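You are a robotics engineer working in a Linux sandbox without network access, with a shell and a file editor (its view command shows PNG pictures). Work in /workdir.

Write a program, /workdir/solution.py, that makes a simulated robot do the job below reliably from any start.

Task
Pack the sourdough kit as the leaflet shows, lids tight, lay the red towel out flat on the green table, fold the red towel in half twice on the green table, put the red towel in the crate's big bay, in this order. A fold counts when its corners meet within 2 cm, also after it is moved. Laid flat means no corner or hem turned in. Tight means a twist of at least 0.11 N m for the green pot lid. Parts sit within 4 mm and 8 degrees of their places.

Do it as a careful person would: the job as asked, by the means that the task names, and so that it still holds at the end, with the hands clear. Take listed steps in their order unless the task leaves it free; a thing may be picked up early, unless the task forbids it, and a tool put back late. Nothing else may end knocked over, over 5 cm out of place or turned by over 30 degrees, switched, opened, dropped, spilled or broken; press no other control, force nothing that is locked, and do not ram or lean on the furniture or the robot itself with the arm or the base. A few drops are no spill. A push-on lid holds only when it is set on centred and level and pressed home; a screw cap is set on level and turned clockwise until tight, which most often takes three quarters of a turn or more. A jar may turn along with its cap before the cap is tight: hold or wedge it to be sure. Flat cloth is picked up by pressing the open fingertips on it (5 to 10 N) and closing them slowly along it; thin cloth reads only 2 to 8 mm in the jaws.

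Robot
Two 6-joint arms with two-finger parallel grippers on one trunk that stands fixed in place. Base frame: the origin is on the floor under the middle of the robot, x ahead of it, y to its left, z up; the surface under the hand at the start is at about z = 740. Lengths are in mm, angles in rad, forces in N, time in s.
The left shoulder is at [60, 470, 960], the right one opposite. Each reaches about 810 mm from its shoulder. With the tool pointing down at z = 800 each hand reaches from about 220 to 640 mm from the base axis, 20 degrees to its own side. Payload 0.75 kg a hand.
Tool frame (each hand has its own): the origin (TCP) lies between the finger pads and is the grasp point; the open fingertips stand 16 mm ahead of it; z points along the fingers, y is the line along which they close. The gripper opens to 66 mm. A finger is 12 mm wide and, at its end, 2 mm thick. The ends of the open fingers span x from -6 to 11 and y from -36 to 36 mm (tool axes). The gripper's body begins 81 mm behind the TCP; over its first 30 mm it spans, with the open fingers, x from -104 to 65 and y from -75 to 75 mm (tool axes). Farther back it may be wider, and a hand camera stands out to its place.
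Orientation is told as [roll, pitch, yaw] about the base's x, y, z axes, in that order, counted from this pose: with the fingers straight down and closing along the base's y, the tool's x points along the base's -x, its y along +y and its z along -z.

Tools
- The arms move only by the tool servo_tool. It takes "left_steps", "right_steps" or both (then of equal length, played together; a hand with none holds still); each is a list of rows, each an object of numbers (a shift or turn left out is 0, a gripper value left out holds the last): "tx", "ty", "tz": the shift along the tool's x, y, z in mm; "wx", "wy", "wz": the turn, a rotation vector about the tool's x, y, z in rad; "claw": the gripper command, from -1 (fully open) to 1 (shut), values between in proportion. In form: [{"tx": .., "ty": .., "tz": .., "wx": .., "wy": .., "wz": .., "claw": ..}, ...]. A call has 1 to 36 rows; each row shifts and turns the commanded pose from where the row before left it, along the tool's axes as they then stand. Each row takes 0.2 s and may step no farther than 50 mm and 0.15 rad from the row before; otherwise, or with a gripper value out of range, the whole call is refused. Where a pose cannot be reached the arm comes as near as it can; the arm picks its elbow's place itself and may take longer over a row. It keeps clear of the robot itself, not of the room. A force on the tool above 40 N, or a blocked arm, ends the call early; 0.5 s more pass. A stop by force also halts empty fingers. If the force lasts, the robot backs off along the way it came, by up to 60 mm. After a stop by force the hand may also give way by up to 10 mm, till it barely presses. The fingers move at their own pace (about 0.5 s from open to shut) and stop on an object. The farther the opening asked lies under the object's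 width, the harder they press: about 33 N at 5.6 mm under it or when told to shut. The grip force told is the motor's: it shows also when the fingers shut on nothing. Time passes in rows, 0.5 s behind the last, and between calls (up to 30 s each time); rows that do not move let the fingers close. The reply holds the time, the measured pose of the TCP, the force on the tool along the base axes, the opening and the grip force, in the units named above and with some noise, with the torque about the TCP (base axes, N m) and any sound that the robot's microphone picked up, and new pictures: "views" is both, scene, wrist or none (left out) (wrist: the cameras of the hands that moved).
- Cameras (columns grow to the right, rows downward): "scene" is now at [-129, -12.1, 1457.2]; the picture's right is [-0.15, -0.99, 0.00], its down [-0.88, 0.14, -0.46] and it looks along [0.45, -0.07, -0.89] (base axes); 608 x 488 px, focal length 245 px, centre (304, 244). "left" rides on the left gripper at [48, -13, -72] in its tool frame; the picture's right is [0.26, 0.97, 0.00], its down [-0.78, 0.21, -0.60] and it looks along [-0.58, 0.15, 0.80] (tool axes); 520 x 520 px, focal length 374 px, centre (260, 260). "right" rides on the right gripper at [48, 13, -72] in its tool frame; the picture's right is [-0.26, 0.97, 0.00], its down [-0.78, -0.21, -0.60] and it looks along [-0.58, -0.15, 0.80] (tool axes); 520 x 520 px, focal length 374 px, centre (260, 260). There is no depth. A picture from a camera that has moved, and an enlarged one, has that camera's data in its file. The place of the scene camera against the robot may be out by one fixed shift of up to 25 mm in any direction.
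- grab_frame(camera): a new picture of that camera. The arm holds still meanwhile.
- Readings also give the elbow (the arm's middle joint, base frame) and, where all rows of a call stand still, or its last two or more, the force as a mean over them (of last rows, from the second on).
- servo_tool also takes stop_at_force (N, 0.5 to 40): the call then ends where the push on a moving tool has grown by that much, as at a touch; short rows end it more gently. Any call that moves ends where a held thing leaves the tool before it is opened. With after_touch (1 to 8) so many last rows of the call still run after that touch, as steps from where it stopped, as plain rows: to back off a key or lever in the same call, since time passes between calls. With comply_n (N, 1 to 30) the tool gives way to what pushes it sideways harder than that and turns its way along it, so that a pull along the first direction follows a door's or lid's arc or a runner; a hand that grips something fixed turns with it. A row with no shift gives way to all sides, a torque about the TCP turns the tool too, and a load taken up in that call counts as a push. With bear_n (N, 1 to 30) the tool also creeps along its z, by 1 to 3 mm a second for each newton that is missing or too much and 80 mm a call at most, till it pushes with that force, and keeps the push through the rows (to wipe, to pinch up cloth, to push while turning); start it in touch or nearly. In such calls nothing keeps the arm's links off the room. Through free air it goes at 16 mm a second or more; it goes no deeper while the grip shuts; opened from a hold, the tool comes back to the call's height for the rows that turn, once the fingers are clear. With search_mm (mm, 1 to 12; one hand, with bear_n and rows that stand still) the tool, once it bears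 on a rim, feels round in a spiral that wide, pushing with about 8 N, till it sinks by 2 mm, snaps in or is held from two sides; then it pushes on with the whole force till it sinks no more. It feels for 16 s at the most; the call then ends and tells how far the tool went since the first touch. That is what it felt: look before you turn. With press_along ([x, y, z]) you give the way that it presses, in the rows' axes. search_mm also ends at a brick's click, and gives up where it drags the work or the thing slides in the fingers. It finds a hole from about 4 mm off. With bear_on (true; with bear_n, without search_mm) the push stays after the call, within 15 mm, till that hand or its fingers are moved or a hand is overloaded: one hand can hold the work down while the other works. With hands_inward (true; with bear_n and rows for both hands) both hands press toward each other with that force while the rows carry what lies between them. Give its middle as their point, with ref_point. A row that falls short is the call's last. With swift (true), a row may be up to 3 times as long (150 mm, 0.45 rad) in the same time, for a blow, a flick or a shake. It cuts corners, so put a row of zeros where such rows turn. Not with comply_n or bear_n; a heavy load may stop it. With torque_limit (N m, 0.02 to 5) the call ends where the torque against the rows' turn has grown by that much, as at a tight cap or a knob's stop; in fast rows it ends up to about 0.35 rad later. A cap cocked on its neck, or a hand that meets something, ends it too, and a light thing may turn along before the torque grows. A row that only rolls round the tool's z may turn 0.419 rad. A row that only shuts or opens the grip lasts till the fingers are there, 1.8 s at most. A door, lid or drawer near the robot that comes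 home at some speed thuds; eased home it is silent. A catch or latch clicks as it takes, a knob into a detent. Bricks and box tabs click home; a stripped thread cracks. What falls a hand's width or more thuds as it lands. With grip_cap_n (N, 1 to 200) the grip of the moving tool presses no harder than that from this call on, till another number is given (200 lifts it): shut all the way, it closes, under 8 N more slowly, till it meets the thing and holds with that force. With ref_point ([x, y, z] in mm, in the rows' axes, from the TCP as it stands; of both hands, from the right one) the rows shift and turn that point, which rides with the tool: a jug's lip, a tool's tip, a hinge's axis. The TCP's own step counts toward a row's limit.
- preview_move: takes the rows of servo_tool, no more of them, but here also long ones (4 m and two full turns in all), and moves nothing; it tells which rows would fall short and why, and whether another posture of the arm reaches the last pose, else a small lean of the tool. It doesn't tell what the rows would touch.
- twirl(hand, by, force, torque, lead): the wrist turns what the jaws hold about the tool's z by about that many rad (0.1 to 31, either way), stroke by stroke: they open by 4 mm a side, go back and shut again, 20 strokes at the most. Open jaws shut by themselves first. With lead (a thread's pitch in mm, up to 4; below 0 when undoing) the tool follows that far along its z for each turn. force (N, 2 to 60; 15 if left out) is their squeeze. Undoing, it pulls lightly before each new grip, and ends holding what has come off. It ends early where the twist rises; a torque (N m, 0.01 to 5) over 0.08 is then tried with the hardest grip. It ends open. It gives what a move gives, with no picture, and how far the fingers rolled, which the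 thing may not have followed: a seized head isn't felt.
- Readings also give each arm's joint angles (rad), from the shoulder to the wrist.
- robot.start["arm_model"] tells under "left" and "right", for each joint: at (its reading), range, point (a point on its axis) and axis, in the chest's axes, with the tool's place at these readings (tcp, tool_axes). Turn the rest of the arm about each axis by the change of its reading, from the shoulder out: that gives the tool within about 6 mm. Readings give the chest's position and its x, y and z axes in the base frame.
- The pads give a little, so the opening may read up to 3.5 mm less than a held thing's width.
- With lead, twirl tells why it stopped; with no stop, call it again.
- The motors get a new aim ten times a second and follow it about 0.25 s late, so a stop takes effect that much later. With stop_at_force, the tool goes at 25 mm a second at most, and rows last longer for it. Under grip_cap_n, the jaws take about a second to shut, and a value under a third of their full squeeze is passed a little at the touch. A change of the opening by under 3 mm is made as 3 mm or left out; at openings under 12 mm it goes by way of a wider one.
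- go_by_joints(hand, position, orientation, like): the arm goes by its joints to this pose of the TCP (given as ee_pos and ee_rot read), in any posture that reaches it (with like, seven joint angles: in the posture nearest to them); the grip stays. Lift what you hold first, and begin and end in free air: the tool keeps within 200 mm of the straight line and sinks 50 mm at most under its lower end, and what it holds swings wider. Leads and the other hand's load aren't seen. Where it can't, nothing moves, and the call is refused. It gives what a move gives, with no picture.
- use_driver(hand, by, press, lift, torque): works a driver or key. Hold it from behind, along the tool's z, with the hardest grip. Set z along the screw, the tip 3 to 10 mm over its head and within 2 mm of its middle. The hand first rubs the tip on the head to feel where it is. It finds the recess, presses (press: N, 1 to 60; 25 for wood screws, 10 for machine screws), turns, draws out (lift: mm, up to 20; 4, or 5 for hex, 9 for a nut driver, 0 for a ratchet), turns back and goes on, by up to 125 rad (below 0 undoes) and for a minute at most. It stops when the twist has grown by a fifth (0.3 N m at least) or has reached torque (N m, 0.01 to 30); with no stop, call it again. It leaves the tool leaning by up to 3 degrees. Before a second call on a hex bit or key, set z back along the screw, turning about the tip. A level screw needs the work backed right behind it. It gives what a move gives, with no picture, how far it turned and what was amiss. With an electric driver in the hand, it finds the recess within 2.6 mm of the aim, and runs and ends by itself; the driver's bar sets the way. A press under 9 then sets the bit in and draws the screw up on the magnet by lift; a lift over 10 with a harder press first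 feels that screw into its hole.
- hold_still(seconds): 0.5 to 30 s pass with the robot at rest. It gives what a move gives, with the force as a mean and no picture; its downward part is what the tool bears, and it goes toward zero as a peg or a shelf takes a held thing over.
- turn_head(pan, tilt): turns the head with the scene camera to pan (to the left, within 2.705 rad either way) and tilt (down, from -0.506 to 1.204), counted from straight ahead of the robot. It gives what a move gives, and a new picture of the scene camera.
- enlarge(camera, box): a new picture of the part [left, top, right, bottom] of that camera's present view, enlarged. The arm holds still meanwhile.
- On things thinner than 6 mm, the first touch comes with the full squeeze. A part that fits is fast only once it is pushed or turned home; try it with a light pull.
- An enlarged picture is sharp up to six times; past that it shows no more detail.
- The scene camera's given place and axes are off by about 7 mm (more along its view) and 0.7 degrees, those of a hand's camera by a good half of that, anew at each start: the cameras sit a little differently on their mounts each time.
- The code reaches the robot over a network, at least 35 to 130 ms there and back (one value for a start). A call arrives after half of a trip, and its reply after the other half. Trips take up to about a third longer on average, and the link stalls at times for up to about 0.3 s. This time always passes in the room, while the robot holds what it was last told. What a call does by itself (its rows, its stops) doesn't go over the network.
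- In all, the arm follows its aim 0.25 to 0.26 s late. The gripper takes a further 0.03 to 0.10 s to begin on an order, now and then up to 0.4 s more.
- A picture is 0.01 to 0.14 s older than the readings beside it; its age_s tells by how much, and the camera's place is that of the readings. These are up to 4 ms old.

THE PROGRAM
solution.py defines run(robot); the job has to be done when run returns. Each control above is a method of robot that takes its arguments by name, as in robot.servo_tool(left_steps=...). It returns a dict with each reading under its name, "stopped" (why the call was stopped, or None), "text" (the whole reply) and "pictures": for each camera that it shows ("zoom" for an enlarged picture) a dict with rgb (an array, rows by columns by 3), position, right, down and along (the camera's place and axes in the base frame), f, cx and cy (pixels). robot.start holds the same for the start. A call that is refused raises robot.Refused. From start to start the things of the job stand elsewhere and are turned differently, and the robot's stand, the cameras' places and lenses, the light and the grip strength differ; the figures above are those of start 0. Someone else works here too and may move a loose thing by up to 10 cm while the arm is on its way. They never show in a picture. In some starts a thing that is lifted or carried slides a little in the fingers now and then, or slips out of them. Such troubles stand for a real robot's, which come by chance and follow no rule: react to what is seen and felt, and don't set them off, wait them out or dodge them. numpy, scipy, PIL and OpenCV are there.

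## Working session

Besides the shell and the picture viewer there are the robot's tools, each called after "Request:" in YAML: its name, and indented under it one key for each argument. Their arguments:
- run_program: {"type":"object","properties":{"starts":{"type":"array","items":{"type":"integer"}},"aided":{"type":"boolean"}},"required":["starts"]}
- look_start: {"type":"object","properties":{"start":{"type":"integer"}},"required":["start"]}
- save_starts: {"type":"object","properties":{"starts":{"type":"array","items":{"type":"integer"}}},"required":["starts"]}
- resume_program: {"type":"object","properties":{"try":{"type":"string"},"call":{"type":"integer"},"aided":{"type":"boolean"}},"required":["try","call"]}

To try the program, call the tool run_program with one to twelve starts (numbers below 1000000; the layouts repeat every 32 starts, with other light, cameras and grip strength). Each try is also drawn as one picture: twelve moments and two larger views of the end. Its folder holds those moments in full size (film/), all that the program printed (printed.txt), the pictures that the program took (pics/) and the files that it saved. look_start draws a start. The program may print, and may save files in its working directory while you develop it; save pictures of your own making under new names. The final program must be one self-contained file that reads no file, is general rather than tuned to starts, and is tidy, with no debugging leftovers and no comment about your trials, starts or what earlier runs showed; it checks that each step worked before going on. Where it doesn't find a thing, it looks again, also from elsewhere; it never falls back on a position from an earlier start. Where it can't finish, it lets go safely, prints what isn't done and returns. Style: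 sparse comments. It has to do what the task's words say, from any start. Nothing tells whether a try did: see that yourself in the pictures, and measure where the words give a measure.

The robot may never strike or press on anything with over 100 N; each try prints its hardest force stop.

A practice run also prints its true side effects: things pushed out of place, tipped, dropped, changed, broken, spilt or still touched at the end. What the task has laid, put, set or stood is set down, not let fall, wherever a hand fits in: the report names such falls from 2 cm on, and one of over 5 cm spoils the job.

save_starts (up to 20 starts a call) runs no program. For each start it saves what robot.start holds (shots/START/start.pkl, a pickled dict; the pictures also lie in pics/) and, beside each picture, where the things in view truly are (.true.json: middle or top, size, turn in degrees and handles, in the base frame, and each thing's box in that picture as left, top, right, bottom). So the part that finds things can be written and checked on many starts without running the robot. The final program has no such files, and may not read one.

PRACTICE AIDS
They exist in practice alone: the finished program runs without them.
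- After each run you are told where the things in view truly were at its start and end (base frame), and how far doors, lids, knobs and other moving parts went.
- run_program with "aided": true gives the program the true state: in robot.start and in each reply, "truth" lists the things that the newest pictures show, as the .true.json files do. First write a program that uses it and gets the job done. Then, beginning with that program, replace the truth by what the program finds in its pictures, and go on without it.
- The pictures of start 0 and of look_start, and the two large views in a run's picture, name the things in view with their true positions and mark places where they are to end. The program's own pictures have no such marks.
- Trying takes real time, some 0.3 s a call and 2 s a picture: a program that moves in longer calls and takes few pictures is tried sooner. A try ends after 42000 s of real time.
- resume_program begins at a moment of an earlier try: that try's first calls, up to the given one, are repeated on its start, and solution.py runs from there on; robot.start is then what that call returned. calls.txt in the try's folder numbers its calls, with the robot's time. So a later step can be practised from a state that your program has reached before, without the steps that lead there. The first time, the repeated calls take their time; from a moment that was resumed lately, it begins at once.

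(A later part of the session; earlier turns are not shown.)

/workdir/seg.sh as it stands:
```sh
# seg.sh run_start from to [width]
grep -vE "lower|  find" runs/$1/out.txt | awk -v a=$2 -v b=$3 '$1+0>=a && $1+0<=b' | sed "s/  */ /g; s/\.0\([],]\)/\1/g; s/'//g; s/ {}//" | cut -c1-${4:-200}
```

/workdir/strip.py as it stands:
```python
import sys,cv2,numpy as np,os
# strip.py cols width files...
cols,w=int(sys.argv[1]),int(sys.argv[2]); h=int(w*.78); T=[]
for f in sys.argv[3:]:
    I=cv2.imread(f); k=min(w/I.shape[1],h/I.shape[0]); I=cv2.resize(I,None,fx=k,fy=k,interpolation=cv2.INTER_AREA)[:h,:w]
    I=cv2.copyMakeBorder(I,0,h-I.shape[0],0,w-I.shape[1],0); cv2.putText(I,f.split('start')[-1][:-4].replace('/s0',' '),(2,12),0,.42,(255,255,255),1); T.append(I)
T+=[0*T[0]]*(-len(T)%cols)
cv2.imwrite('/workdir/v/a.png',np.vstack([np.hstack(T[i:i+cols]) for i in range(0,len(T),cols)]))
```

```bash
cd /workdir && bash seg.sh 028_start11 455 476 130 | grep -v "TRUE crate"| tail -9; echo; bash seg.sh 028_start11 490 590 120 | grep -E "hop|hold|TRUE green|insert|SEAT" | head -24; echo;  bash seg.sh 028_start31 340 432 120 | grep -E "hop|hold|TRUE green|insert|SEAT" | head -24; python3 strip.py 4 400 runs/028_start0/d0338_hold.jpg runs/028_start0/d0350_hold.jpg runs/028_start11/d0330_right.jpg $(ls runs/028_start11/d0[78]*_right.jpg | awk '$0<"runs/028_start11/d0809"' | tail -1)  $(ls runs/028_start11/d05[0-8]*_hold.jpg | sed -n '1p;4p') $(ls runs/028_start31/d0{3[5-9],4[0-2]}*_hold.jpg | sed -n '2p;4p')
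```

```text
459 624s DONE blue pot
459 624s SEAT blue pot [0.4 1.3 0. ] tilt 0 yaw -140.0 z [745, 789] crate [431, -299] -180.0 F [0.6, 0.2, -3.9]
466 631s TRUE blue pot [353, -203, 767] tilt 0 yaw -140.0 est-true [ 0.6 -1.9 -0. ] tilt 0.0 yaw -180.0
466 631s hop green lid [396.1 405.6 740. ] left lean 20 to [332. -72. 740.] cost 70
469 642s sight left [-0.6 0.4 0.1 0. 0.1 0. ] chi 2.7 held 0.00 {crate: 0.2, scraper rest: 0.9, scraper: 0.4, green pot: 0.3, yell
469 642s TRUE green lid [412, 402, 747] tilt 0 yaw -19.0 est-true [0.8 1.2 0.2] tilt 0.0 yaw -0.0
473 646s taking green lid [-0.3 -0.8 -1.4]
475 649s took green lid 53.0
476 650s TROUBLE no room to set the green lid down

497 681s hold green lid 0.88 [ 0.2 -0. -0.3 -0.4 -0.2 0. ]
503 689s TRUE green lid [350, -77, 747] tilt 0 yaw -50.0 est-true [-0.5 -0.1 0.4] tilt 0.8 yaw -30.2
503 689s hop green lid [332. -72. 740.] right lean 0 to None cost 11
507 701s TRUE green lid [350, -77, 747] tilt 0 yaw -50.0 est-true [-0.2 0. 0.2] tilt 0.0 yaw -29.9
516 713s hold green lid 0.81 [ 1.5 0.2 0.1 -1.1 -1.8 -0. ]
516 713s TRUE green lid [507, -137, 839] tilt 1 yaw -110.0 est-true [-0.2 -0.6 -0.5] tilt 2.1 yaw -90.1
525 722s inserted green lid 0 8.6
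525 722s SEAT green lid [0.2 0.4 8.8] tilt 2 yaw -110.0 z [803, 821] crate [431, -299] -180.0 F [-2.7, -2.4, 4.1]
527 726s hold green lid 0.83 [ 0.2 -0. -0.7 0.4 1.7 -0. ]
527 726s TRUE green lid [511, -138, 834] tilt 2 yaw -35.0 est-true [-0.1 -0.8 0.7] tilt 1.9 yaw -15.2
535 734s inserted green lid 1 15.6
535 734s SEAT green lid [ 0. -0. 14.8] tilt 1 yaw -34.0 z [811, 826] crate [431, -299] -180.0 F [-4.3, -3.4, 0]
537 737s hold green lid 0.87 [-0. -0.1 0.1 1.8 1.6 0. ]
537 737s TRUE green lid [510, -138, 838] tilt 0 yaw -64.0 est-true [-0.4 0. -0.2] tilt 2.0 yaw -45.0
545 745s inserted green lid 2 9.0
545 745s SEAT green lid [ 0.9 -0.9 8.8] tilt 2 yaw -65.0 z [804, 821] crate [431, -299] -180.0 F [-3.6, -3.2, 9.1]
547 749s hold green lid 0.86 [-0.1 0.2 0.7 -2.4 -3.5 0. ]
547 749s TRUE green lid [509, -140, 836] tilt 2 yaw -110.0 est-true [ 0.3 -0.4 -0.8] tilt 4.0 yaw -90.4
560 760s inserted green lid 3 7.3
560 760s SEAT green lid [0.1 2.5 8.8] tilt 6 yaw -109.0 z [801, 823] crate [431, -299] -180.0 F [3.7, 2.8, 11.6]
562 765s hold green lid 0.88 [ 1. -0.2 -0.8 1.2 6.4 0. ]
562 765s TRUE green lid [511, -139, 835] tilt 7 yaw -34.0 est-true [-0.3 -0.6 -0.4] tilt 6.9 yaw -15.3
572 774s inserted green lid 4 15.2
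572 774s SEAT green lid [ 0.7 1.1 14.8] tilt 1 yaw -34.0 z [810, 826] crate [431, -299] -180.0 F [-1.5, 0.1, 1.5]

340 437s inserted blue pot 0 -1.1
340 437s SEAT blue pot [-0.4 0.9 0. ] tilt 0 yaw -75.0 z [745, 789] crate [456, -521] 167.0 F [-1.5, -2.6, 18.5]
342 440s SEAT blue pot [-0.4 0.9 0. ] tilt 0 yaw -75.0 z [745, 789] crate [456, -521] 167.0 F [-1.5, -0.8, -4.3]
349 443s hop green lid [506.8 232.3 740. ] left lean 0 to [364. 8. 740.] cost 37
352 451s TRUE green lid [491, 236, 747] tilt 0 yaw 152.0 est-true [0. 0.8 0.3] tilt 0.0 yaw 0.0
361 461s hold green lid 0.89 [ 2.3 0.1 0.2 -1.1 -1.8 0. ]
368 468s TRUE green lid [352, 9, 747] tilt 0 yaw 128.0 est-true [0.3 0.3 1. ] tilt 1.4 yaw -29.9
368 468s hop green lid [364. 8. 740.] right lean 0 to None cost 2
372 480s TRUE green lid [352, 9, 747] tilt 0 yaw 128.0 est-true [-0.3 -0.8 0.3] tilt 0.0 yaw -30.0
381 493s hold green lid 0.86 [ 0.3 -0. -1.8 -0.6 -0.7 0. ]
381 493s TRUE green lid [571, -380, 842] tilt 1 yaw 70.0 est-true [ 0.3 -1.4 -0.5] tilt 1.8 yaw -87.8
391 501s inserted green lid 0 7.0
391 501s SEAT green lid [-0. 1.3 6.8] tilt 7 yaw 70.0 z [798, 822] crate [456, -521] 167.0 F [-8.1, -1.1, 8.8]
393 503s hold green lid 0.84 [ 0.7 -0.1 -0.2 1. 6.6 0. ]
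393 503s TRUE green lid [567, -381, 836] tilt 8 yaw 71.0 est-true [ 0.9 -0.8 0.3] tilt 6.9 yaw -88.4
398 508s inserted green lid 1 18.4
398 508s SEAT green lid [ 0.1 0.4 18.8] tilt 1 yaw 71.0 z [813, 830] crate [456, -521] 167.0 F [3.6, 1, -0.4]
400 510s hold green lid 0.89 [-0. -0. -0.2 -0.2 0.6 0. ]
400 510s TRUE green lid [568, -381, 837] tilt 1 yaw 71.0 est-true [ 0.4 -1.1 0.7] tilt 0.5 yaw -87.7
408 517s inserted green lid 2 10.9
408 517s SEAT green lid [ 0.9 -0.6 10.8] tilt 4 yaw 71.0 z [804, 824] crate [456, -521] 167.0 F [-5.1, -0.9, 9.6]
410 519s hold green lid 0.91 [ 0.4 0. -0.2 0.4 4.7 0. ]
410 519s TRUE green lid [570, -385, 837] tilt 4 yaw 71.0 est-true [ 0.8 -1.5 -0.1] tilt 4.4 yaw -88.8
414 523s inserted green lid 3 19.8
```

View /workdir/v/a.png

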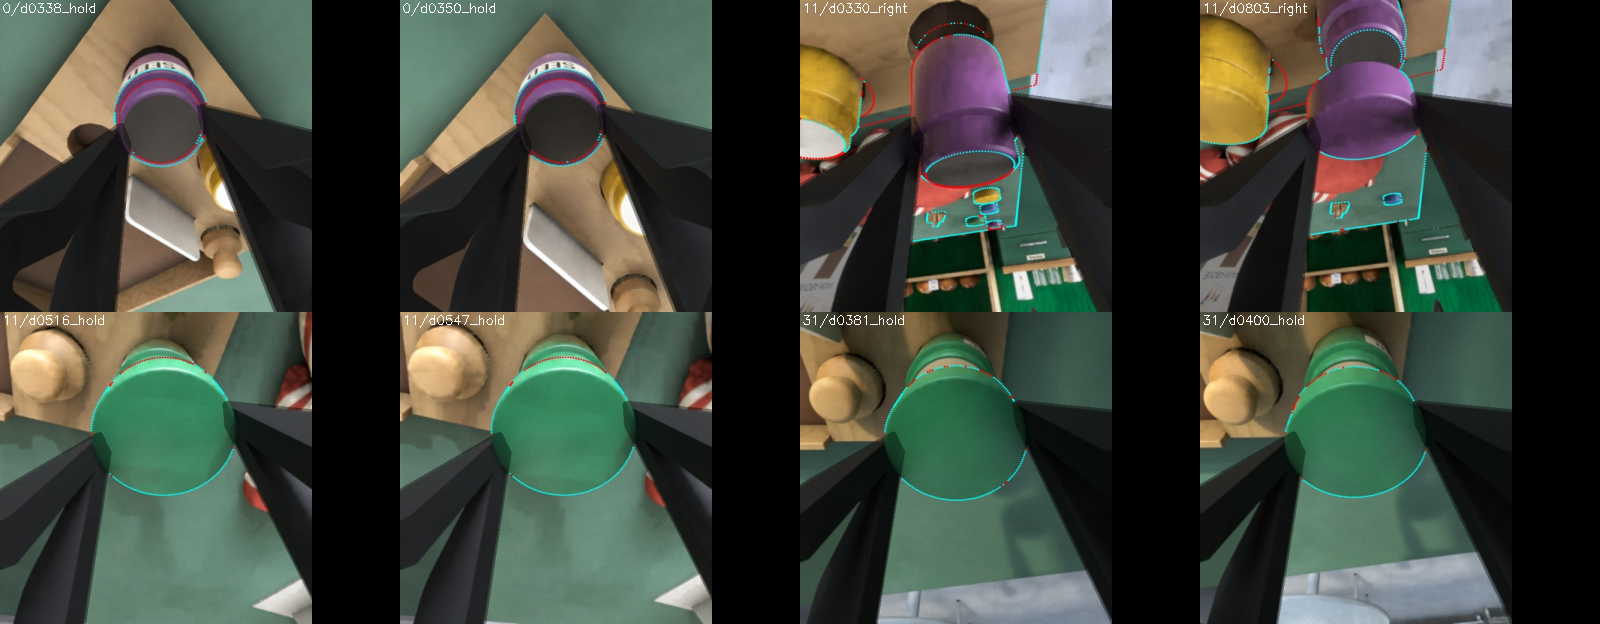

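```bash
cd /workdir; ls; wc -l src/*.py; cat /tmp/q0.txt /tmp/q1.txt | tail -20; ls sv/q_*
```

```text
both.sh
build.py
camerr.py
ck.py
dev
ed.py
lay.py
mont.py
pics
runs
seg.sh
shots
solution.py
src
start0
strip.py
sv
v
    95 src/10_geom.py
   396 src/20_view.py
    40 src/30_kin.py
   265 src/40_rig.py
   319 src/50_scene.py
    88 src/55_plan.py
   505 src/60_kit.py
   110 src/70_towel.py
   405 src/75_fold.py
    49 src/90_run.py
  2272 total
20 49
13 27
sv/q_028_13.pk
sv/q_028_20.pk
```

```bash
cd /workdir; cat src/70_towel.py src/75_fold.py src/90_run.py
```

```text
# ---------------------------------------------------------------- seeing the towel

LONG, SHORT = 393.0, 353.0
STRIPES = 34.0  # their distance from the long hems
Tip = collections.namedtuple('Tip', 'point out angle hem')


def quadrangle(points):
    """The near right, far right, far left and near left corner, from a line fitted to each side."""
    box = np.c_[cv2.boxPoints(cv2.minAreaRect(np.float32(points[:, :2]))), points[:4, 2]]
    box = box[np.argsort([bearing(corner - box.mean(0)) for corner in box])]
    lines = []
    for a, b in zip(np.roll(box, 1, 0), box):
        along, inward = unit(b - a), np.cross(Z, unit(b - a))
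        s, depth = (points - a) @ along, (points - a) @ inward
        near = (np.abs(s / norm(b - a) - 0.5) < 0.38) & (depth < 0.4 * depth.max())
        slope, offset = stats.siegelslopes(depth[near], s[near]) if near.sum() > 20 else (0, 0)
        normal = inward - slope * along
        lines.append(np.r_[normal[:2], -offset - normal @ a])
    meets = np.cross(lines, np.roll(lines, -1, 0))
    return np.c_[meets[:, :2] / meets[:, 2:], box[:, 2]]


class Outline:
    """The towel's outline in a scene picture, cast on the plane at z, and its pointed places."""

    def __init__(self, view, z=TABLE + 2):
        self.red = red = morph(view.tint('red') > 0.5, cv2.MORPH_OPEN, 1)
        pale = (view.tint('table') < 0.3) & (view.rgb[..., 1] > 0.9 * np.median(view.rgb[..., 1]))
        self.view, self.stripes = view, np.float32(pale & ~red & morph(red, cv2.MORPH_CLOSE, 14))
        patches = blobs(morph(red | (self.stripes > 0), cv2.MORPH_CLOSE, 4), 3000)
        if not patches:
            raise Trouble('the towel is not in view')
        pixels = max(cv2.findContours(np.uint8(patches[0]), cv2.RETR_EXTERNAL, cv2.CHAIN_APPROX_NONE)[0], key=len)
        points = ndimage.gaussian_filter1d(view.onto(pixels[:, 0], z), 1.5, axis=0, mode='wrap')
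        run = np.r_[0, np.cumsum(norm(np.diff(points, axis=0), axis=1))]
        self.points = np.stack([np.interp(np.arange(0, run[-1], 2.0), run, column) for column in points.T], 1)
        self.area = cv2.contourArea(np.float32(self.points[:, :2])) / (LONG * SHORT)
        self.corners = quadrangle(self.points)
        self.sides = norm(self.corners - np.roll(self.corners, 1, 0), axis=1)  # near, right, far, left
        before, after = (unit(np.roll(self.points, 18 * way, 0) - np.roll(self.points, 3 * way, 0)) for way in (1, -1))
        angles = np.arctan2(np.cross(after, before)[:, 2], (before * after).sum(1)) % (2 * np.pi)
        bulge = self.points - ndimage.gaussian_filter1d(self.points, 8, axis=0, mode='wrap')
        height = norm(bulge, axis=1) * (angles < 140 * DEG)
        peaks = (height > 2) & (height == ndimage.maximum_filter1d(height, 25, mode='wrap'))
        self.tips = [self.tip(k, -unit(before[k] + after[k]), angles[k]) for k in np.flatnonzero(peaks)]
        show_outline(view, self)  #DBG

    def tip(self, k, out, angle):
        """The stripes run beside the long hem, so they end in the other edge of a true corner."""
        inside = np.roll(self.points, -k, 0) - 9 * out
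        before, after = (sample(self.stripes, self.view.project(inside[way * np.arange(4, 23)])).mean() for way in (-1, 1))
        is_corner = abs(before - after) > 0.15 and 60 * DEG < angle < 125 * DEG
        hem = spin(np.sign(before - after) * 135 * DEG * Z) @ out if is_corner else None
        return Tip(self.points[k] + 1.5 * out, out, angle, hem)

    def extreme(self, way):
        """The tip that sticks out farthest that way."""
        point = self.points[(self.points @ way).argmax()]
        close = self.points[norm(self.points - point, axis=1) < 45]
        return min([tip for tip in self.tips if norm(tip.point - point) < 25]
                   + [Tip(point, unit(point - close.mean(0)), np.pi, None)], key=lambda tip: tip.angle)

    def trailing(self, arm):
        return self.extreme(unit([-1, 0.45 * arm.sign, 0]))

    def near_tips(self):
        return [self.extreme(unit([-1, side, 0])) for side in (1, -1)]

    def middles(self):
        """The places on the near, right, far and left side that lie halfway between the very tips of the corners."""
        before, after = (unit(self.corners - np.roll(self.corners, way, 0)) for way in (1, -1))
        tips = np.array([self.points[far > far.max() - 3].mean(0) for far in unit(before + after) @ self.points.T])
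        halfway = (tips + np.roll(tips, 1, 0)) / 2
        edge = self.points[cKDTree(self.points).query(halfway, 21)[1]].mean(1)
        return edge + ((halfway - edge) * before).sum(1, keepdims=True) * before

    def has_moved(self, view):
        return (morph(view.tint('red') > 0.5, cv2.MORPH_OPEN, 2) & ~morph(self.red, cv2.MORPH_DILATE, 6)).sum() > 800

    def stripe_depths(self, left, right):
        """How far the stripes lie behind the edge between the two points, at places along it; 0 where none show."""
        edge = self.points[cKDTree(self.points).query(np.linspace(left, right, 16)[1:-1])[1]]
        depths = np.arange(0, 80, 2.0)
        marks = sample(self.stripes, self.view.project(edge[:, None] + depths[:, None] * np.cross(unit(left - right), Z)))
        return (marks.sum(1) > 3) * (marks @ depths) / (marks.sum(1) + 1e-6)

    def is_hem(self, left, right, tolerance=9):
        return (np.abs(self.stripe_depths(left, right) - STRIPES) < tolerance).mean() > 0.75

    def shows_long_hem(self):
        """Whether a long hem faces the robot, turned in or not."""
        left, right = (tip.point for tip in self.near_tips())
        return self.area > 0.5 and norm(left - right) > 0.8 * LONG and (self.stripe_depths(left, right) > 0).mean() > 0.8

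    def shows_whole_hem(self):
        left, right = self.near_tips()
        return (self.area > 0.5 and abs(norm(left.point - right.point) - LONG) < 18
                and max(left.angle, right.angle) < 120 * DEG and self.is_hem(left.point, right.point))

    def flaw(self):
        """How far it strays from a four-sided shape."""
        sides = np.vstack([np.linspace(a, b, 30) for a, b in zip(np.roll(self.corners, 1, 0), self.corners)])
        return cKDTree(self.points).query(sides)[0].max()

    def measures(self, width, depth, tolerance):
        return np.abs(self.sides - (width, depth, width, depth)).max() < tolerance

    def is_flat(self):
        return self.measures(LONG, SHORT, 16) and self.flaw() < 15 and self.is_hem(*self.corners[[3, 0]])
# ---------------------------------------------------------------- handling the towel

GAPE = 50.0
Grasp = collections.namedtuple('Grasp', 'point way play')  # the fingers close along way, give or take play degrees


def tip_grasp(tip):
    """A pinch with the outer fingertip just inside the tip; at a true corner it closes across the long hem."""
    if tip.hem is None:
        return Grasp(tip.point - (GAPE / 2 + 10) * tip.out, -tip.out, 40 if tip.angle < 75 * DEG else 90)
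    side = -np.sqrt(2) * tip.out - tip.hem
    way = unit(side + 0.18 * tip.hem)
    return Grasp(tip.point + 14 * tip.hem + 6 * side + GAPE / 2 * way, way, 20)


def limb(arm, T):
    """Points of the hand and the forearm."""
    q = arm.joints(T)
    elbow = arm.shoulder + spin(q[0] * Z) @ spin(q[1] * Y) @ UPPER
    core = np.vstack([np.linspace(carry(T, -110 * Z), wrist(T), 4), np.linspace(wrist(T), elbow, 10)])
    return np.vstack([carry(T, hand_points(GAPE))] + [core + 35 * way for way in (X, Y, Z, -X, -Y, -Z)])


class Hands:
    """Pinches, carries and lets go of cloth."""

    def __init__(self, rig, scene):
        self.rig, self.scene = rig, scene
        self.holding = []  # the latest last

    def span(self):
        return norm(self.holding[0].tip - self.holding[-1].tip)

    def move(self, *legs, speed=210.0, rest=0):
        arrived = self.rig.go(*legs, speed=speed, rest=rest, touching=len(legs[0]) > 1)
        log('  moved', arrived, [(arm.side, arm.miss(T), arm.width, int(180 - tilt(T) / DEG), self.rig.reply[arm.side + '_ft_force']) for arm, T in legs[-1].items()])  #DBG
        if not arrived:
            self.jaws(self.holding, [0])
        if any(arm.width < 0.8 for arm in self.holding):
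            raise Trouble('the towel slipped out of the fingers')
        if not arrived:
            self.rig.go(legs[-1], speed=speed / 2)

    def jaws(self, arms, widths, shifts=None):
        """Takes the fingers through the widths while the hands shift evenly; tells whether they got to the end."""
        rows = {arm.side + '_steps': [{'claw': float(1 - 2 * width / OPEN)} for width in widths] for arm in arms}
        for arm, shift in (shifts or {}).items():
            path = [shifted(arm.aim, (k + 1) / len(widths) * shift) for k in range(len(widths)) if shift.any()]
            for row, step in zip(rows[arm.side + '_steps'], arm.rows(path)):
                row.update(step)
        stopped = self.rig.call('servo_tool', **rows)['stopped']
        for arm in arms if stopped else ():
            arm.resync()
        return not stopped

    def bear(self, poses, force):
        self.rig.follow({arm: arm.path(shifted(T, 8 * Z), 90) + arm.path(arm.pressing(force, T), 70, shifted(T, 8 * Z))
                         for arm, T in poses.items()}, touching=True)

    def approach(self, poses, gape):
        self.jaws(poses, [gape])
        Relief(self.scene, 'towel').travel({arm: shifted(T, 40 * Z) for arm, T in poses.items()}, 0)

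    def pinch(self, poses, ways, gape=GAPE):
        """The outer fingertips gather the cloth along the ways, or with no way both do; tells whether all hold some."""
        shut = {arm: shifted(T, gape / 2 * ways[arm]) for arm, T in poses.items()}
        stride = 5 if np.any(list(ways.values())) else 10
        for _ in range(3):
            self.bear({arm: shifted(T, -gape / 2 * ways[arm]) for arm, T in shut.items()}, 9)
            if self.jaws(poses, np.linspace(gape, 0, 2 + int(gape / stride))[1:], {arm: gape / 2 * ways[arm] for arm in poses}):
                break
            gape = max(arm.width for arm in poses)
        for arm, T in shut.items(): log('pinch', arm.side, carry(T, TIP), 'lean %.0f' % (180 - tilt(T) / DEG), arm.miss(T), arm.width, gape)  #DBG
        self.rig.go({arm: shifted(T, 12 * Z) for arm, T in shut.items()}, speed=50)
        self.holding += poses
        return all(arm.width > 0.8 for arm in poses)

    def smooth_out(self, poses, ways, gape=GAPE):
        """Opens the fingers while they bear down, the outer ones against the ways, which spreads the pleats again."""
        self.bear(poses, 6)
        self.jaws(poses, np.linspace(12, gape, 6), {arm: -(gape / 2 + 4) * way for arm, way in ways.items()})
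        log('  smoothed', [(arm.side, arm.miss(T), arm.width) for arm, T in poses.items()])  #DBG
        self.withdraw(poses)

    def slip_off(self, way, pleat=25):
        """Opens the fingers a little and goes on that way, so that a pleat of that height falls forward."""
        self.jaws(self.holding, (14, 24))
        self.withdraw(self.holding, (pleat * (0.55 * way + 0.24 * Z), (pleat / 2 + 17) * way + 45 * Z))

    def let_go(self, arms):
        """Lowers what these hands hold, and opens them there."""
        relief, goals = Relief(self.scene, 'towel'), {}
        for arm in set(arms) & set(self.holding):
            room = -relief.depths(carry(arm.tool, hand_points(GAPE)))[2]
            if room > 30:
                goals[arm] = reaching(arm, arm.tip - (room - 15) * Z, arm.tool[:3, :3])
        if goals:
            self.rig.go(goals)
        self.jaws(arms, [GAPE])
        self.withdraw(arms)

    def withdraw(self, arms, steps=(20 * Z,)):
        self.holding = [arm for arm in self.holding if arm not in arms]
        legs = [{arm: shifted(arm.tool, step) for arm in arms} for step in steps]
        self.rig.go(*legs, {arm: T @ pose(-40 * Z) for arm, T in legs[-1].items()}, speed=130)
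        self.rig.park(arms)

    def recover(self):
        """Takes away the hands that hold nothing."""
        self.holding = [arm for arm in self.holding if arm.width > 0.8]
        empty = [arm for arm in self.rig.arms if arm not in self.holding]
        if empty:
            self.let_go(empty)


class Drape:
    """The towel as both hands hold it on a line, with cloth that long hanging from them.

    The line is given by its middle and by the bearing across it, away from the robot."""

    def __init__(self, hands, length, at_edge=False, splay=-90 * DEG, gape=GAPE):
        self.hands, self.arms, self.gape = hands, hands.rig.arms, gape
        self.length, self.drop, self.at_edge, self.splay = length, length + 12, at_edge, splay
        self.middle = self.angle = self.span = None

    def poses(self, middle, angle, wider=0):
        """Close together the hands lean apart, the far-reaching one more."""
        crowded, aside = np.interp(self.span, (170, 290), (1, 0)), np.clip(middle[1] / 20, -9, 9)
        return {arm: reaching(arm, middle + arm.sign * (self.span / 2 + wider) * heading(angle + np.pi / 2),
                              downward(angle + arm.sign * self.splay, crowded * (23 - arm.sign * aside) * DEG))
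                for arm in self.arms}

    def ways(self):
        return {arm: self.at_edge * heading(self.angle - arm.sign * (np.pi / 2 - abs(self.splay))) for arm in self.arms}

    def approach(self, left, right):
        self.middle, self.span = np.r_[(left + right)[:2] / 2, TABLE + 2], max(norm(left - right), 140)
        self.angle = bearing(np.cross(left - right, Z))
        self.hands.approach(self.poses(self.middle + 30 * Z, self.angle, 30 * (self.span < 250)), self.gape)

    def pick_up(self):
        poses, ways = self.poses(self.middle, self.angle), self.ways()
        self.hands.move({arm: shifted(T, 35 * Z) for arm, T in poses.items()}, speed=120)
        held = self.hands.pinch(poses, ways, self.gape)
        left, right = (carry(poses[arm], TIP) + self.gape / 2 * ways[arm] for arm in self.arms)
        self.middle, self.span = (left + right) / 2 + 12 * Z, norm(left - right)
        if held:
            self.span *= 1.022
            self.sweep(self.middle, self.angle, *[(0.3 * z * self.at_edge, z) for z in (70, self.drop + 40)])
        else:
            self.smooth_out()
        return held

    def sweep(self, origin, angle, *offsets, speed=150, rest=0):
        """Takes the line through places given by how far they lie behind and above the origin."""
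        legs = []
        for behind, above in offsets:
            middle = origin + behind * heading(angle) + above * Z
            count = int(max(norm(middle - self.middle) / (0.2 * speed), abs(angle - self.angle) / 0.09)) + 2
            legs += list(map(self.poses, np.linspace(self.middle, middle, count), np.linspace(self.angle, angle, count)))[1:]
            self.middle, self.angle = middle, angle
        self.hands.move(*legs, speed=240, rest=rest)

    def lay(self, end, angle, lead):
        """Lays the cloth down toward the end. Its lowest edge lands too far off by lead and is brushed back at once."""
        drop = self.drop
        self.sweep(end, angle, (drop + lead - 22, drop + 55))
        self.sweep(end, angle, (drop + lead, drop + 40), (drop + lead, drop + 7), speed=100, rest=2)
        snap(self.hands.rig, 'hung')  #DBG
        self.sweep(end, angle, (drop - 50, drop - 25), (.45 * drop, .63 * drop), (.18 * drop, .33 * drop), (15, 26), (0, 14), speed=120)
        snap(self.hands.rig, 'laid')  #DBG

    def smooth_out(self):
        self.span -= 4
        self.hands.smooth_out(self.poses(self.middle - 12 * Z, self.angle), self.ways())


class Folder:
    """Works in a lane of the table to the left of the crate; its origin is the middle of the flat towel's near hem."""

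    def __init__(self, rig, scene):
        self.rig, self.scene, self.hands = rig, scene, Hands(rig, scene)
        self.rounds = iter(range(36))

    @property
    def origin(self):
        crate = carry(self.scene.crate.T, CRATE_CORNERS)[:, 1].max()
        return np.array([max(self.scene.table.foot[0] - 340, 268), np.clip(crate + 245, 30, 120), TABLE])

    def picture(self):
        lane = self.origin + [[-25, -400, 0], [-25, 400, 0], [480, 0, 0]]
        return self.rig.overview(np.vstack([lane, GRID[self.scene.towel > 0]]), 1040)

    def look(self, height=2):
        return Outline(self.picture(), TABLE + height)

    def pinching(self, arm, grasp, relief):
        """The cost and the tool pose of the best way to make that pinch."""
        others = [cKDTree(limb(other, other.tool)) for other in self.hands.holding if other is not arm]
        options = []
        for half, off in itertools.product((-90, 90), range(-grasp.play, grasp.play + 1, 10)):
            yaw = bearing(grasp.way) + (half + off) * DEG
            for least in (0, 14, 28):
                T = reaching(arm, grasp.point, downward(yaw), least, yaw)
                cost = relief.cost(arm, shifted(T, 6 * Z), hand_points(GAPE), 35) / 3 + abs(off) + (180 - tilt(T) / DEG) / 2
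                if cost < np.inf and all(other.query(limb(arm, T))[0].min() > 20 for other in others):
                    options.append((cost + 15 * abs(wrap(yaw - arm.radial(grasp.point))), T))
                    break
        return min(options, key=first, default=(np.inf, None))

    def pinch(self, plan):
        """Pinches the towel where plan(outline) says, farther in after each miss."""
        relief = Relief(self.scene, 'towel')
        for gape in (GAPE, GAPE + 8, OPEN):
            poses, ways = {}, {}
            for arm, grasp in plan(self.look()).items():
                point = grasp.point + 0.7 * (gape - GAPE) * grasp.way
                cost, poses[arm] = self.pinching(arm, grasp._replace(point=point), relief)
                if cost == np.inf:
                    raise Trouble('the towel cannot be reached')
                ways[arm] = poses[arm][:3, 1] * np.sign(poses[arm][:3, 1] @ grasp.way)
            self.hands.approach(poses, gape)
            if self.hands.pinch(poses, ways, gape):
                return
            self.hands.let_go(poses)
        raise Trouble('the fingers miss the towel')

    def first_grip(self, outline):
        """Both near corners if the towel lies fairly open, or else its handiest tip."""
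        relief = Relief(self.scene, 'towel')
        both = {arm: tip_grasp(tip) for arm, tip in zip(self.rig.arms, outline.near_tips())}
        if ((outline.area > 0.6 or outline.shows_long_hem()) and norm(np.subtract(*[g.point for g in both.values()])) > 240
                and all(self.pinching(arm, grasp, relief)[0] < np.inf for arm, grasp in both.items())):
            return both
        tips = sorted(outline.tips, key=lambda tip: tip.angle)[:3]
        tips += [outline.extreme(way)._replace(angle=np.pi, hem=None) for way in (Y, -Y, -X)]
        tips += [Tip(outline.points.mean(0) - 35 * X, -X, 2 * np.pi, None)]
        _, arm, tip = min(((self.pinching(arm, tip_grasp(tip), relief)[0] / 3 + tip.angle / DEG + 30 * (tip.hem is None)
                            + 100 * (tip.point[0] < 265), arm, tip) for arm in self.rig.arms for tip in tips), key=first)
        return {arm: tip_grasp(tip)}

    def regrip(self, outline):
        """A hand takes the trailing corner on its side: the free hand, or else the one with the older grip.

        Where the towel hangs by a diagonal, that hand holds on toward which the corner's long hem runs."""
        holding = self.hands.holding
        arm, keeper = sorted(self.rig.arms, key=lambda arm: arm is holding[-1])
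        if arm in holding:
            if outline.shows_long_hem():
                return self.hands.let_go(self.rig.arms)
            if self.hands.span() > LONG:
                hems = {arm: outline.trailing(arm).hem for arm in (arm, keeper)}
                arm = next((arm for arm, hem in hems.items() if hem is not None and hem[1] * arm.sign < 0), arm)
            self.hands.let_go([arm])
            if outline.area < 0.38:
                return
        self.pinch(lambda outline: {arm: tip_grasp(outline.trailing(arm))})

    def hanging(self, x, ys, z, least=0):
        return {arm: reaching(arm, np.array([x, y, TABLE + max(z, 15)]), downward(-arm.sign * 50 * DEG), least)
                for arm, y in ys.items()}

    def stretch(self):
        """Moves the hands apart till the towel holds them back; returns their places across the lane."""
        middle, span = self.origin[1], max(self.hands.span(), 200)
        while span < 520:
            self.hands.move(self.hanging(430, {arm: middle + arm.sign * span / 2 for arm in self.rig.arms}, 420))
            if self.hands.span() < span - 8:
                break
            span += 20
        log('span', span, self.hands.span())  #DBG
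        return {arm: middle + arm.sign * (self.hands.span() / 2 + 1) for arm in self.rig.arms}

    def hanging_length(self):
        outline, top = self.look(), self.hands.holding[0].tip
        eye, lowest = outline.view.eye, outline.extreme(-X).point
        bottom = eye + (lowest - eye) * (top[0] - 8 - eye[0]) / (lowest[0] - eye[0])
        log('length', top[2] - bottom[2], top)  #DBG
        return np.clip(top[2] - bottom[2], 150, 490)

    def trail(self):
        """Lets the towel hang and draws it away over the table, so that its lowest part trails toward the robot."""
        holding, self.scene.towel[:] = self.hands.holding, 0
        top = max(arm.tip[2] for arm in holding) + 60
        self.hands.move({arm: reaching(arm, np.r_[arm.tip[:2], top], arm.tool[:3, :3]) for arm in holding})
        if len(holding) == 1:
            lanes = [{holding[0]: holding[0].sign * y} for y in (70, 0, 0, 40, 130)]
            self.hands.move(self.hanging(390, lanes.pop(0), 540), rest=3)
        else:
            lanes = [self.stretch()] * 4
        length = self.hanging_length()
        self.hands.move(self.hanging(232, lanes[0], length + 35), rest=3)
        self.hands.move(*[self.hanging(x, ys, length + z, 24)
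                          for (x, z), ys in zip(((240, 15), (410, -65), (583, -290)), lanes[1:])], speed=160)

    def lift(self, drape, plan, height=2):
        """Lifts the towel by the two points that plan(outline, deeper) gives, farther in after each miss."""
        for deeper in (0, 2, 4, 6):
            outline = self.look(height)
            drape.approach(*plan(outline, deeper))
            if outline.has_moved(self.picture()):
                log('MOVED')  #DBG
                self.rig.park()
            elif drape.pick_up():
                return drape
        raise Trouble('the fingers miss the towel')

    def lay_out(self):
        """Lifts the towel by its near corners and draws it over the table toward the robot."""
        def plan(outline, deeper):
            left, right = (tip.point for tip in outline.near_tips())
            along = (26 + deeper) * unit(left - right)
            return left + np.cross(along, Z) - along, right + np.cross(along, Z) + along

        drape = self.lift(Drape(self.hands, SHORT - 44, True, 45 * DEG), plan)
        drape.lay(self.origin + 44 * X, 0, 13)
        drape.smooth_out()

    def iron(self, outline):
        """Strokes the far corners flat: the inner fingertip pins the cloth, the outer one skims over it."""
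        relief, poses, ways = Relief(self.scene, 'towel'), {}, {}
        for arm, corner in zip(self.rig.arms, outline.corners[[2, 1]]):
            way = unit(outline.corners.mean(0) - corner)
            cost, T = self.pinching(arm, Grasp(corner + 20 * way, way, 30), relief)
            if cost < np.inf:
                ways[arm] = way = unit(T[:3, 1] * (T[:3, 1] @ way))
                poses[arm] = pose(corner + 54 * way, spin(3 * DEG * np.cross(Z, way)) @ T[:3, :3]) @ pose(-TIP)
        if poses:
            self.hands.approach(poses, 0)
            self.hands.smooth_out(poses, ways, 56)

    def flatten(self):
        laid = 0
        for _ in self.rounds:
            try:
                outline = self.look()
                if self.hands.holding:
                    self.regrip(outline)
                elif outline.is_flat():
                    return
                elif outline.shows_whole_hem() and laid < 2:
                    laid += 1
                    self.lay_out()
                    outline = self.look()
                    if outline.measures(LONG, SHORT, 22):
                        self.iron(outline)
                else:
                    laid = 0
                    self.pinch(self.first_grip)
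            except Trouble as trouble:
                log('TROUBLE', trouble)  #DBG
                self.hands.recover()
                if not self.hands.holding:
                    self.scene.survey()
            while self.hands.holding:
                try:
                    self.trail()
                    break
                except Trouble as trouble:
                    log('TROUBLE', trouble)  #DBG
                    self.hands.let_go(sorted(self.hands.holding, key=lambda arm: arm.width)[:1])
        raise Trouble('the towel does not lie flat')

    def halve(self, length, sides, margins, spine, angle, lead, height):
        """Lifts the towel by the middles of two sides, so that both halves hang, and lays them down together."""
        def plan(outline, deeper):
            left, right = outline.middles()[sides]
            along = unit(left - right)
            return np.array([left - (margins[0] + deeper) * along, right + margins[1] * along]) + 2.5 * np.cross(along, Z)

        self.lift(Drape(self.hands, (length - GAPE) / 2), plan, height).lay(spine + GAPE / 2 * heading(angle), angle, lead)
        self.hands.slip_off(-heading(angle))
        return self.look(height + 3)

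    def fold_lengthwise(self):
        """Leaves the doubled towel aslant, so that each hand reaches the middle of one long side."""
        x = max(self.origin[0] + 65, 355)
        outline = self.halve(SHORT, [3, 1], (18, 18), np.array([x, 1.3 * x - 376, TABLE]), 25 * DEG, 20, 2)
        log('fold1', np.int32(outline.stripe_depths(*outline.corners[[1, 2]])))  #DBG
        if not outline.measures(LONG, SHORT / 2, 22):
            raise Trouble('the first fold is uneven')

    def fold_across(self):
        spine = np.array([max(self.origin[0] + 15, 310), 145, TABLE])
        if not self.halve(LONG, [2, 0], (20, 12), spine, -15 * DEG, 48, 5).measures(SHORT / 2, LONG / 2, 22):
            raise Trouble('the second fold is uneven')

    def stow(self):
        """Scoops the folded towel up by its last fold and draws it into the bay over the far wall, which combs it."""
        def plan(outline, deeper):
            left, right = outline.corners[[3, 0]]
            along = unit(left - right)
            return np.array([left - 22 * along, right + 16 * along]) + (gape / 2 - 10 + deeper) * np.cross(along, Z)

        gape = OPEN
        gape = DBG.get('gape', gape)  #DBG
        crate = self.scene.crate
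        angle = bearing(crate.T[:3, 0])
        drape = self.lift(Drape(self.hands, LONG / 2 - gape + 10, True, gape=gape), plan, 8)
        drape.lay(carry(crate.T, Crate.BAY) - (drape.length - LONG / 4) * heading(angle), angle, 48)
        self.hands.slip_off(-heading(angle), gape - 15)
        self.scene.survey()
        outline = self.look(12)
        if (np.abs(carry(inverse(crate.T), outline.points) - Crate.BAY) > 133).any() or not outline.measures(SHORT / 2, LONG / 2, 28):
            raise Trouble('the towel does not lie folded in the bay')
# ---------------------------------------------------------------- the job

def put_towel_away(scene, packer, folder):
    """Begins again with laying the towel out whenever a later step comes out wrong."""
    with contextlib.suppress(Trouble):
        packer.set_rest_aside()
    for tries_left in reversed(range(5)):
        try:
            packer.push_crate_aside()
            checkpoint(scene, 'aside')  #DBG
            folder.flatten()
            checkpoint(scene, 'flat')  #DBG
            folder.fold_lengthwise()
            checkpoint(scene, 'fold1')  #DBG
            folder.fold_across()
            checkpoint(scene, 'fold2')  #DBG
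            scene.survey()
            packer.fetch_crate()
            checkpoint(scene, 'fetched')  #DBG
            return folder.stow()
        except Trouble:
            log('TOWEL TROUBLE', _sys.exc_info()[1])  #DBG
            folder.hands.let_go(scene.rig.arms)
            scene.survey()
            if not tries_left:
                raise


def run(robot):
    rig = Rig(robot)
    scene = Scene(rig)
    packer, folder = Packer(rig, scene), Folder(rig, scene)
    undone = 'the kit is not packed, and the towel is not folded and put away'
    try:
        scene.survey()
        gauge(scene)  #DBG
        scene.calibrate()
        packer.pack()
        checkpoint(scene, 'packed')  #DBG
        undone = 'the towel is not folded and put away'
        put_towel_away(scene, packer, folder)
        print('Done: the kit is packed, and the folded towel lies in the bay.')
    except Trouble as trouble:
        print(f'Not done: {undone} ({trouble}).')
    try:
        packer.let_go()
        packer.put_rest_back()
    except Trouble as trouble:
        print(f'Not done: tidying up ({trouble}).')
```

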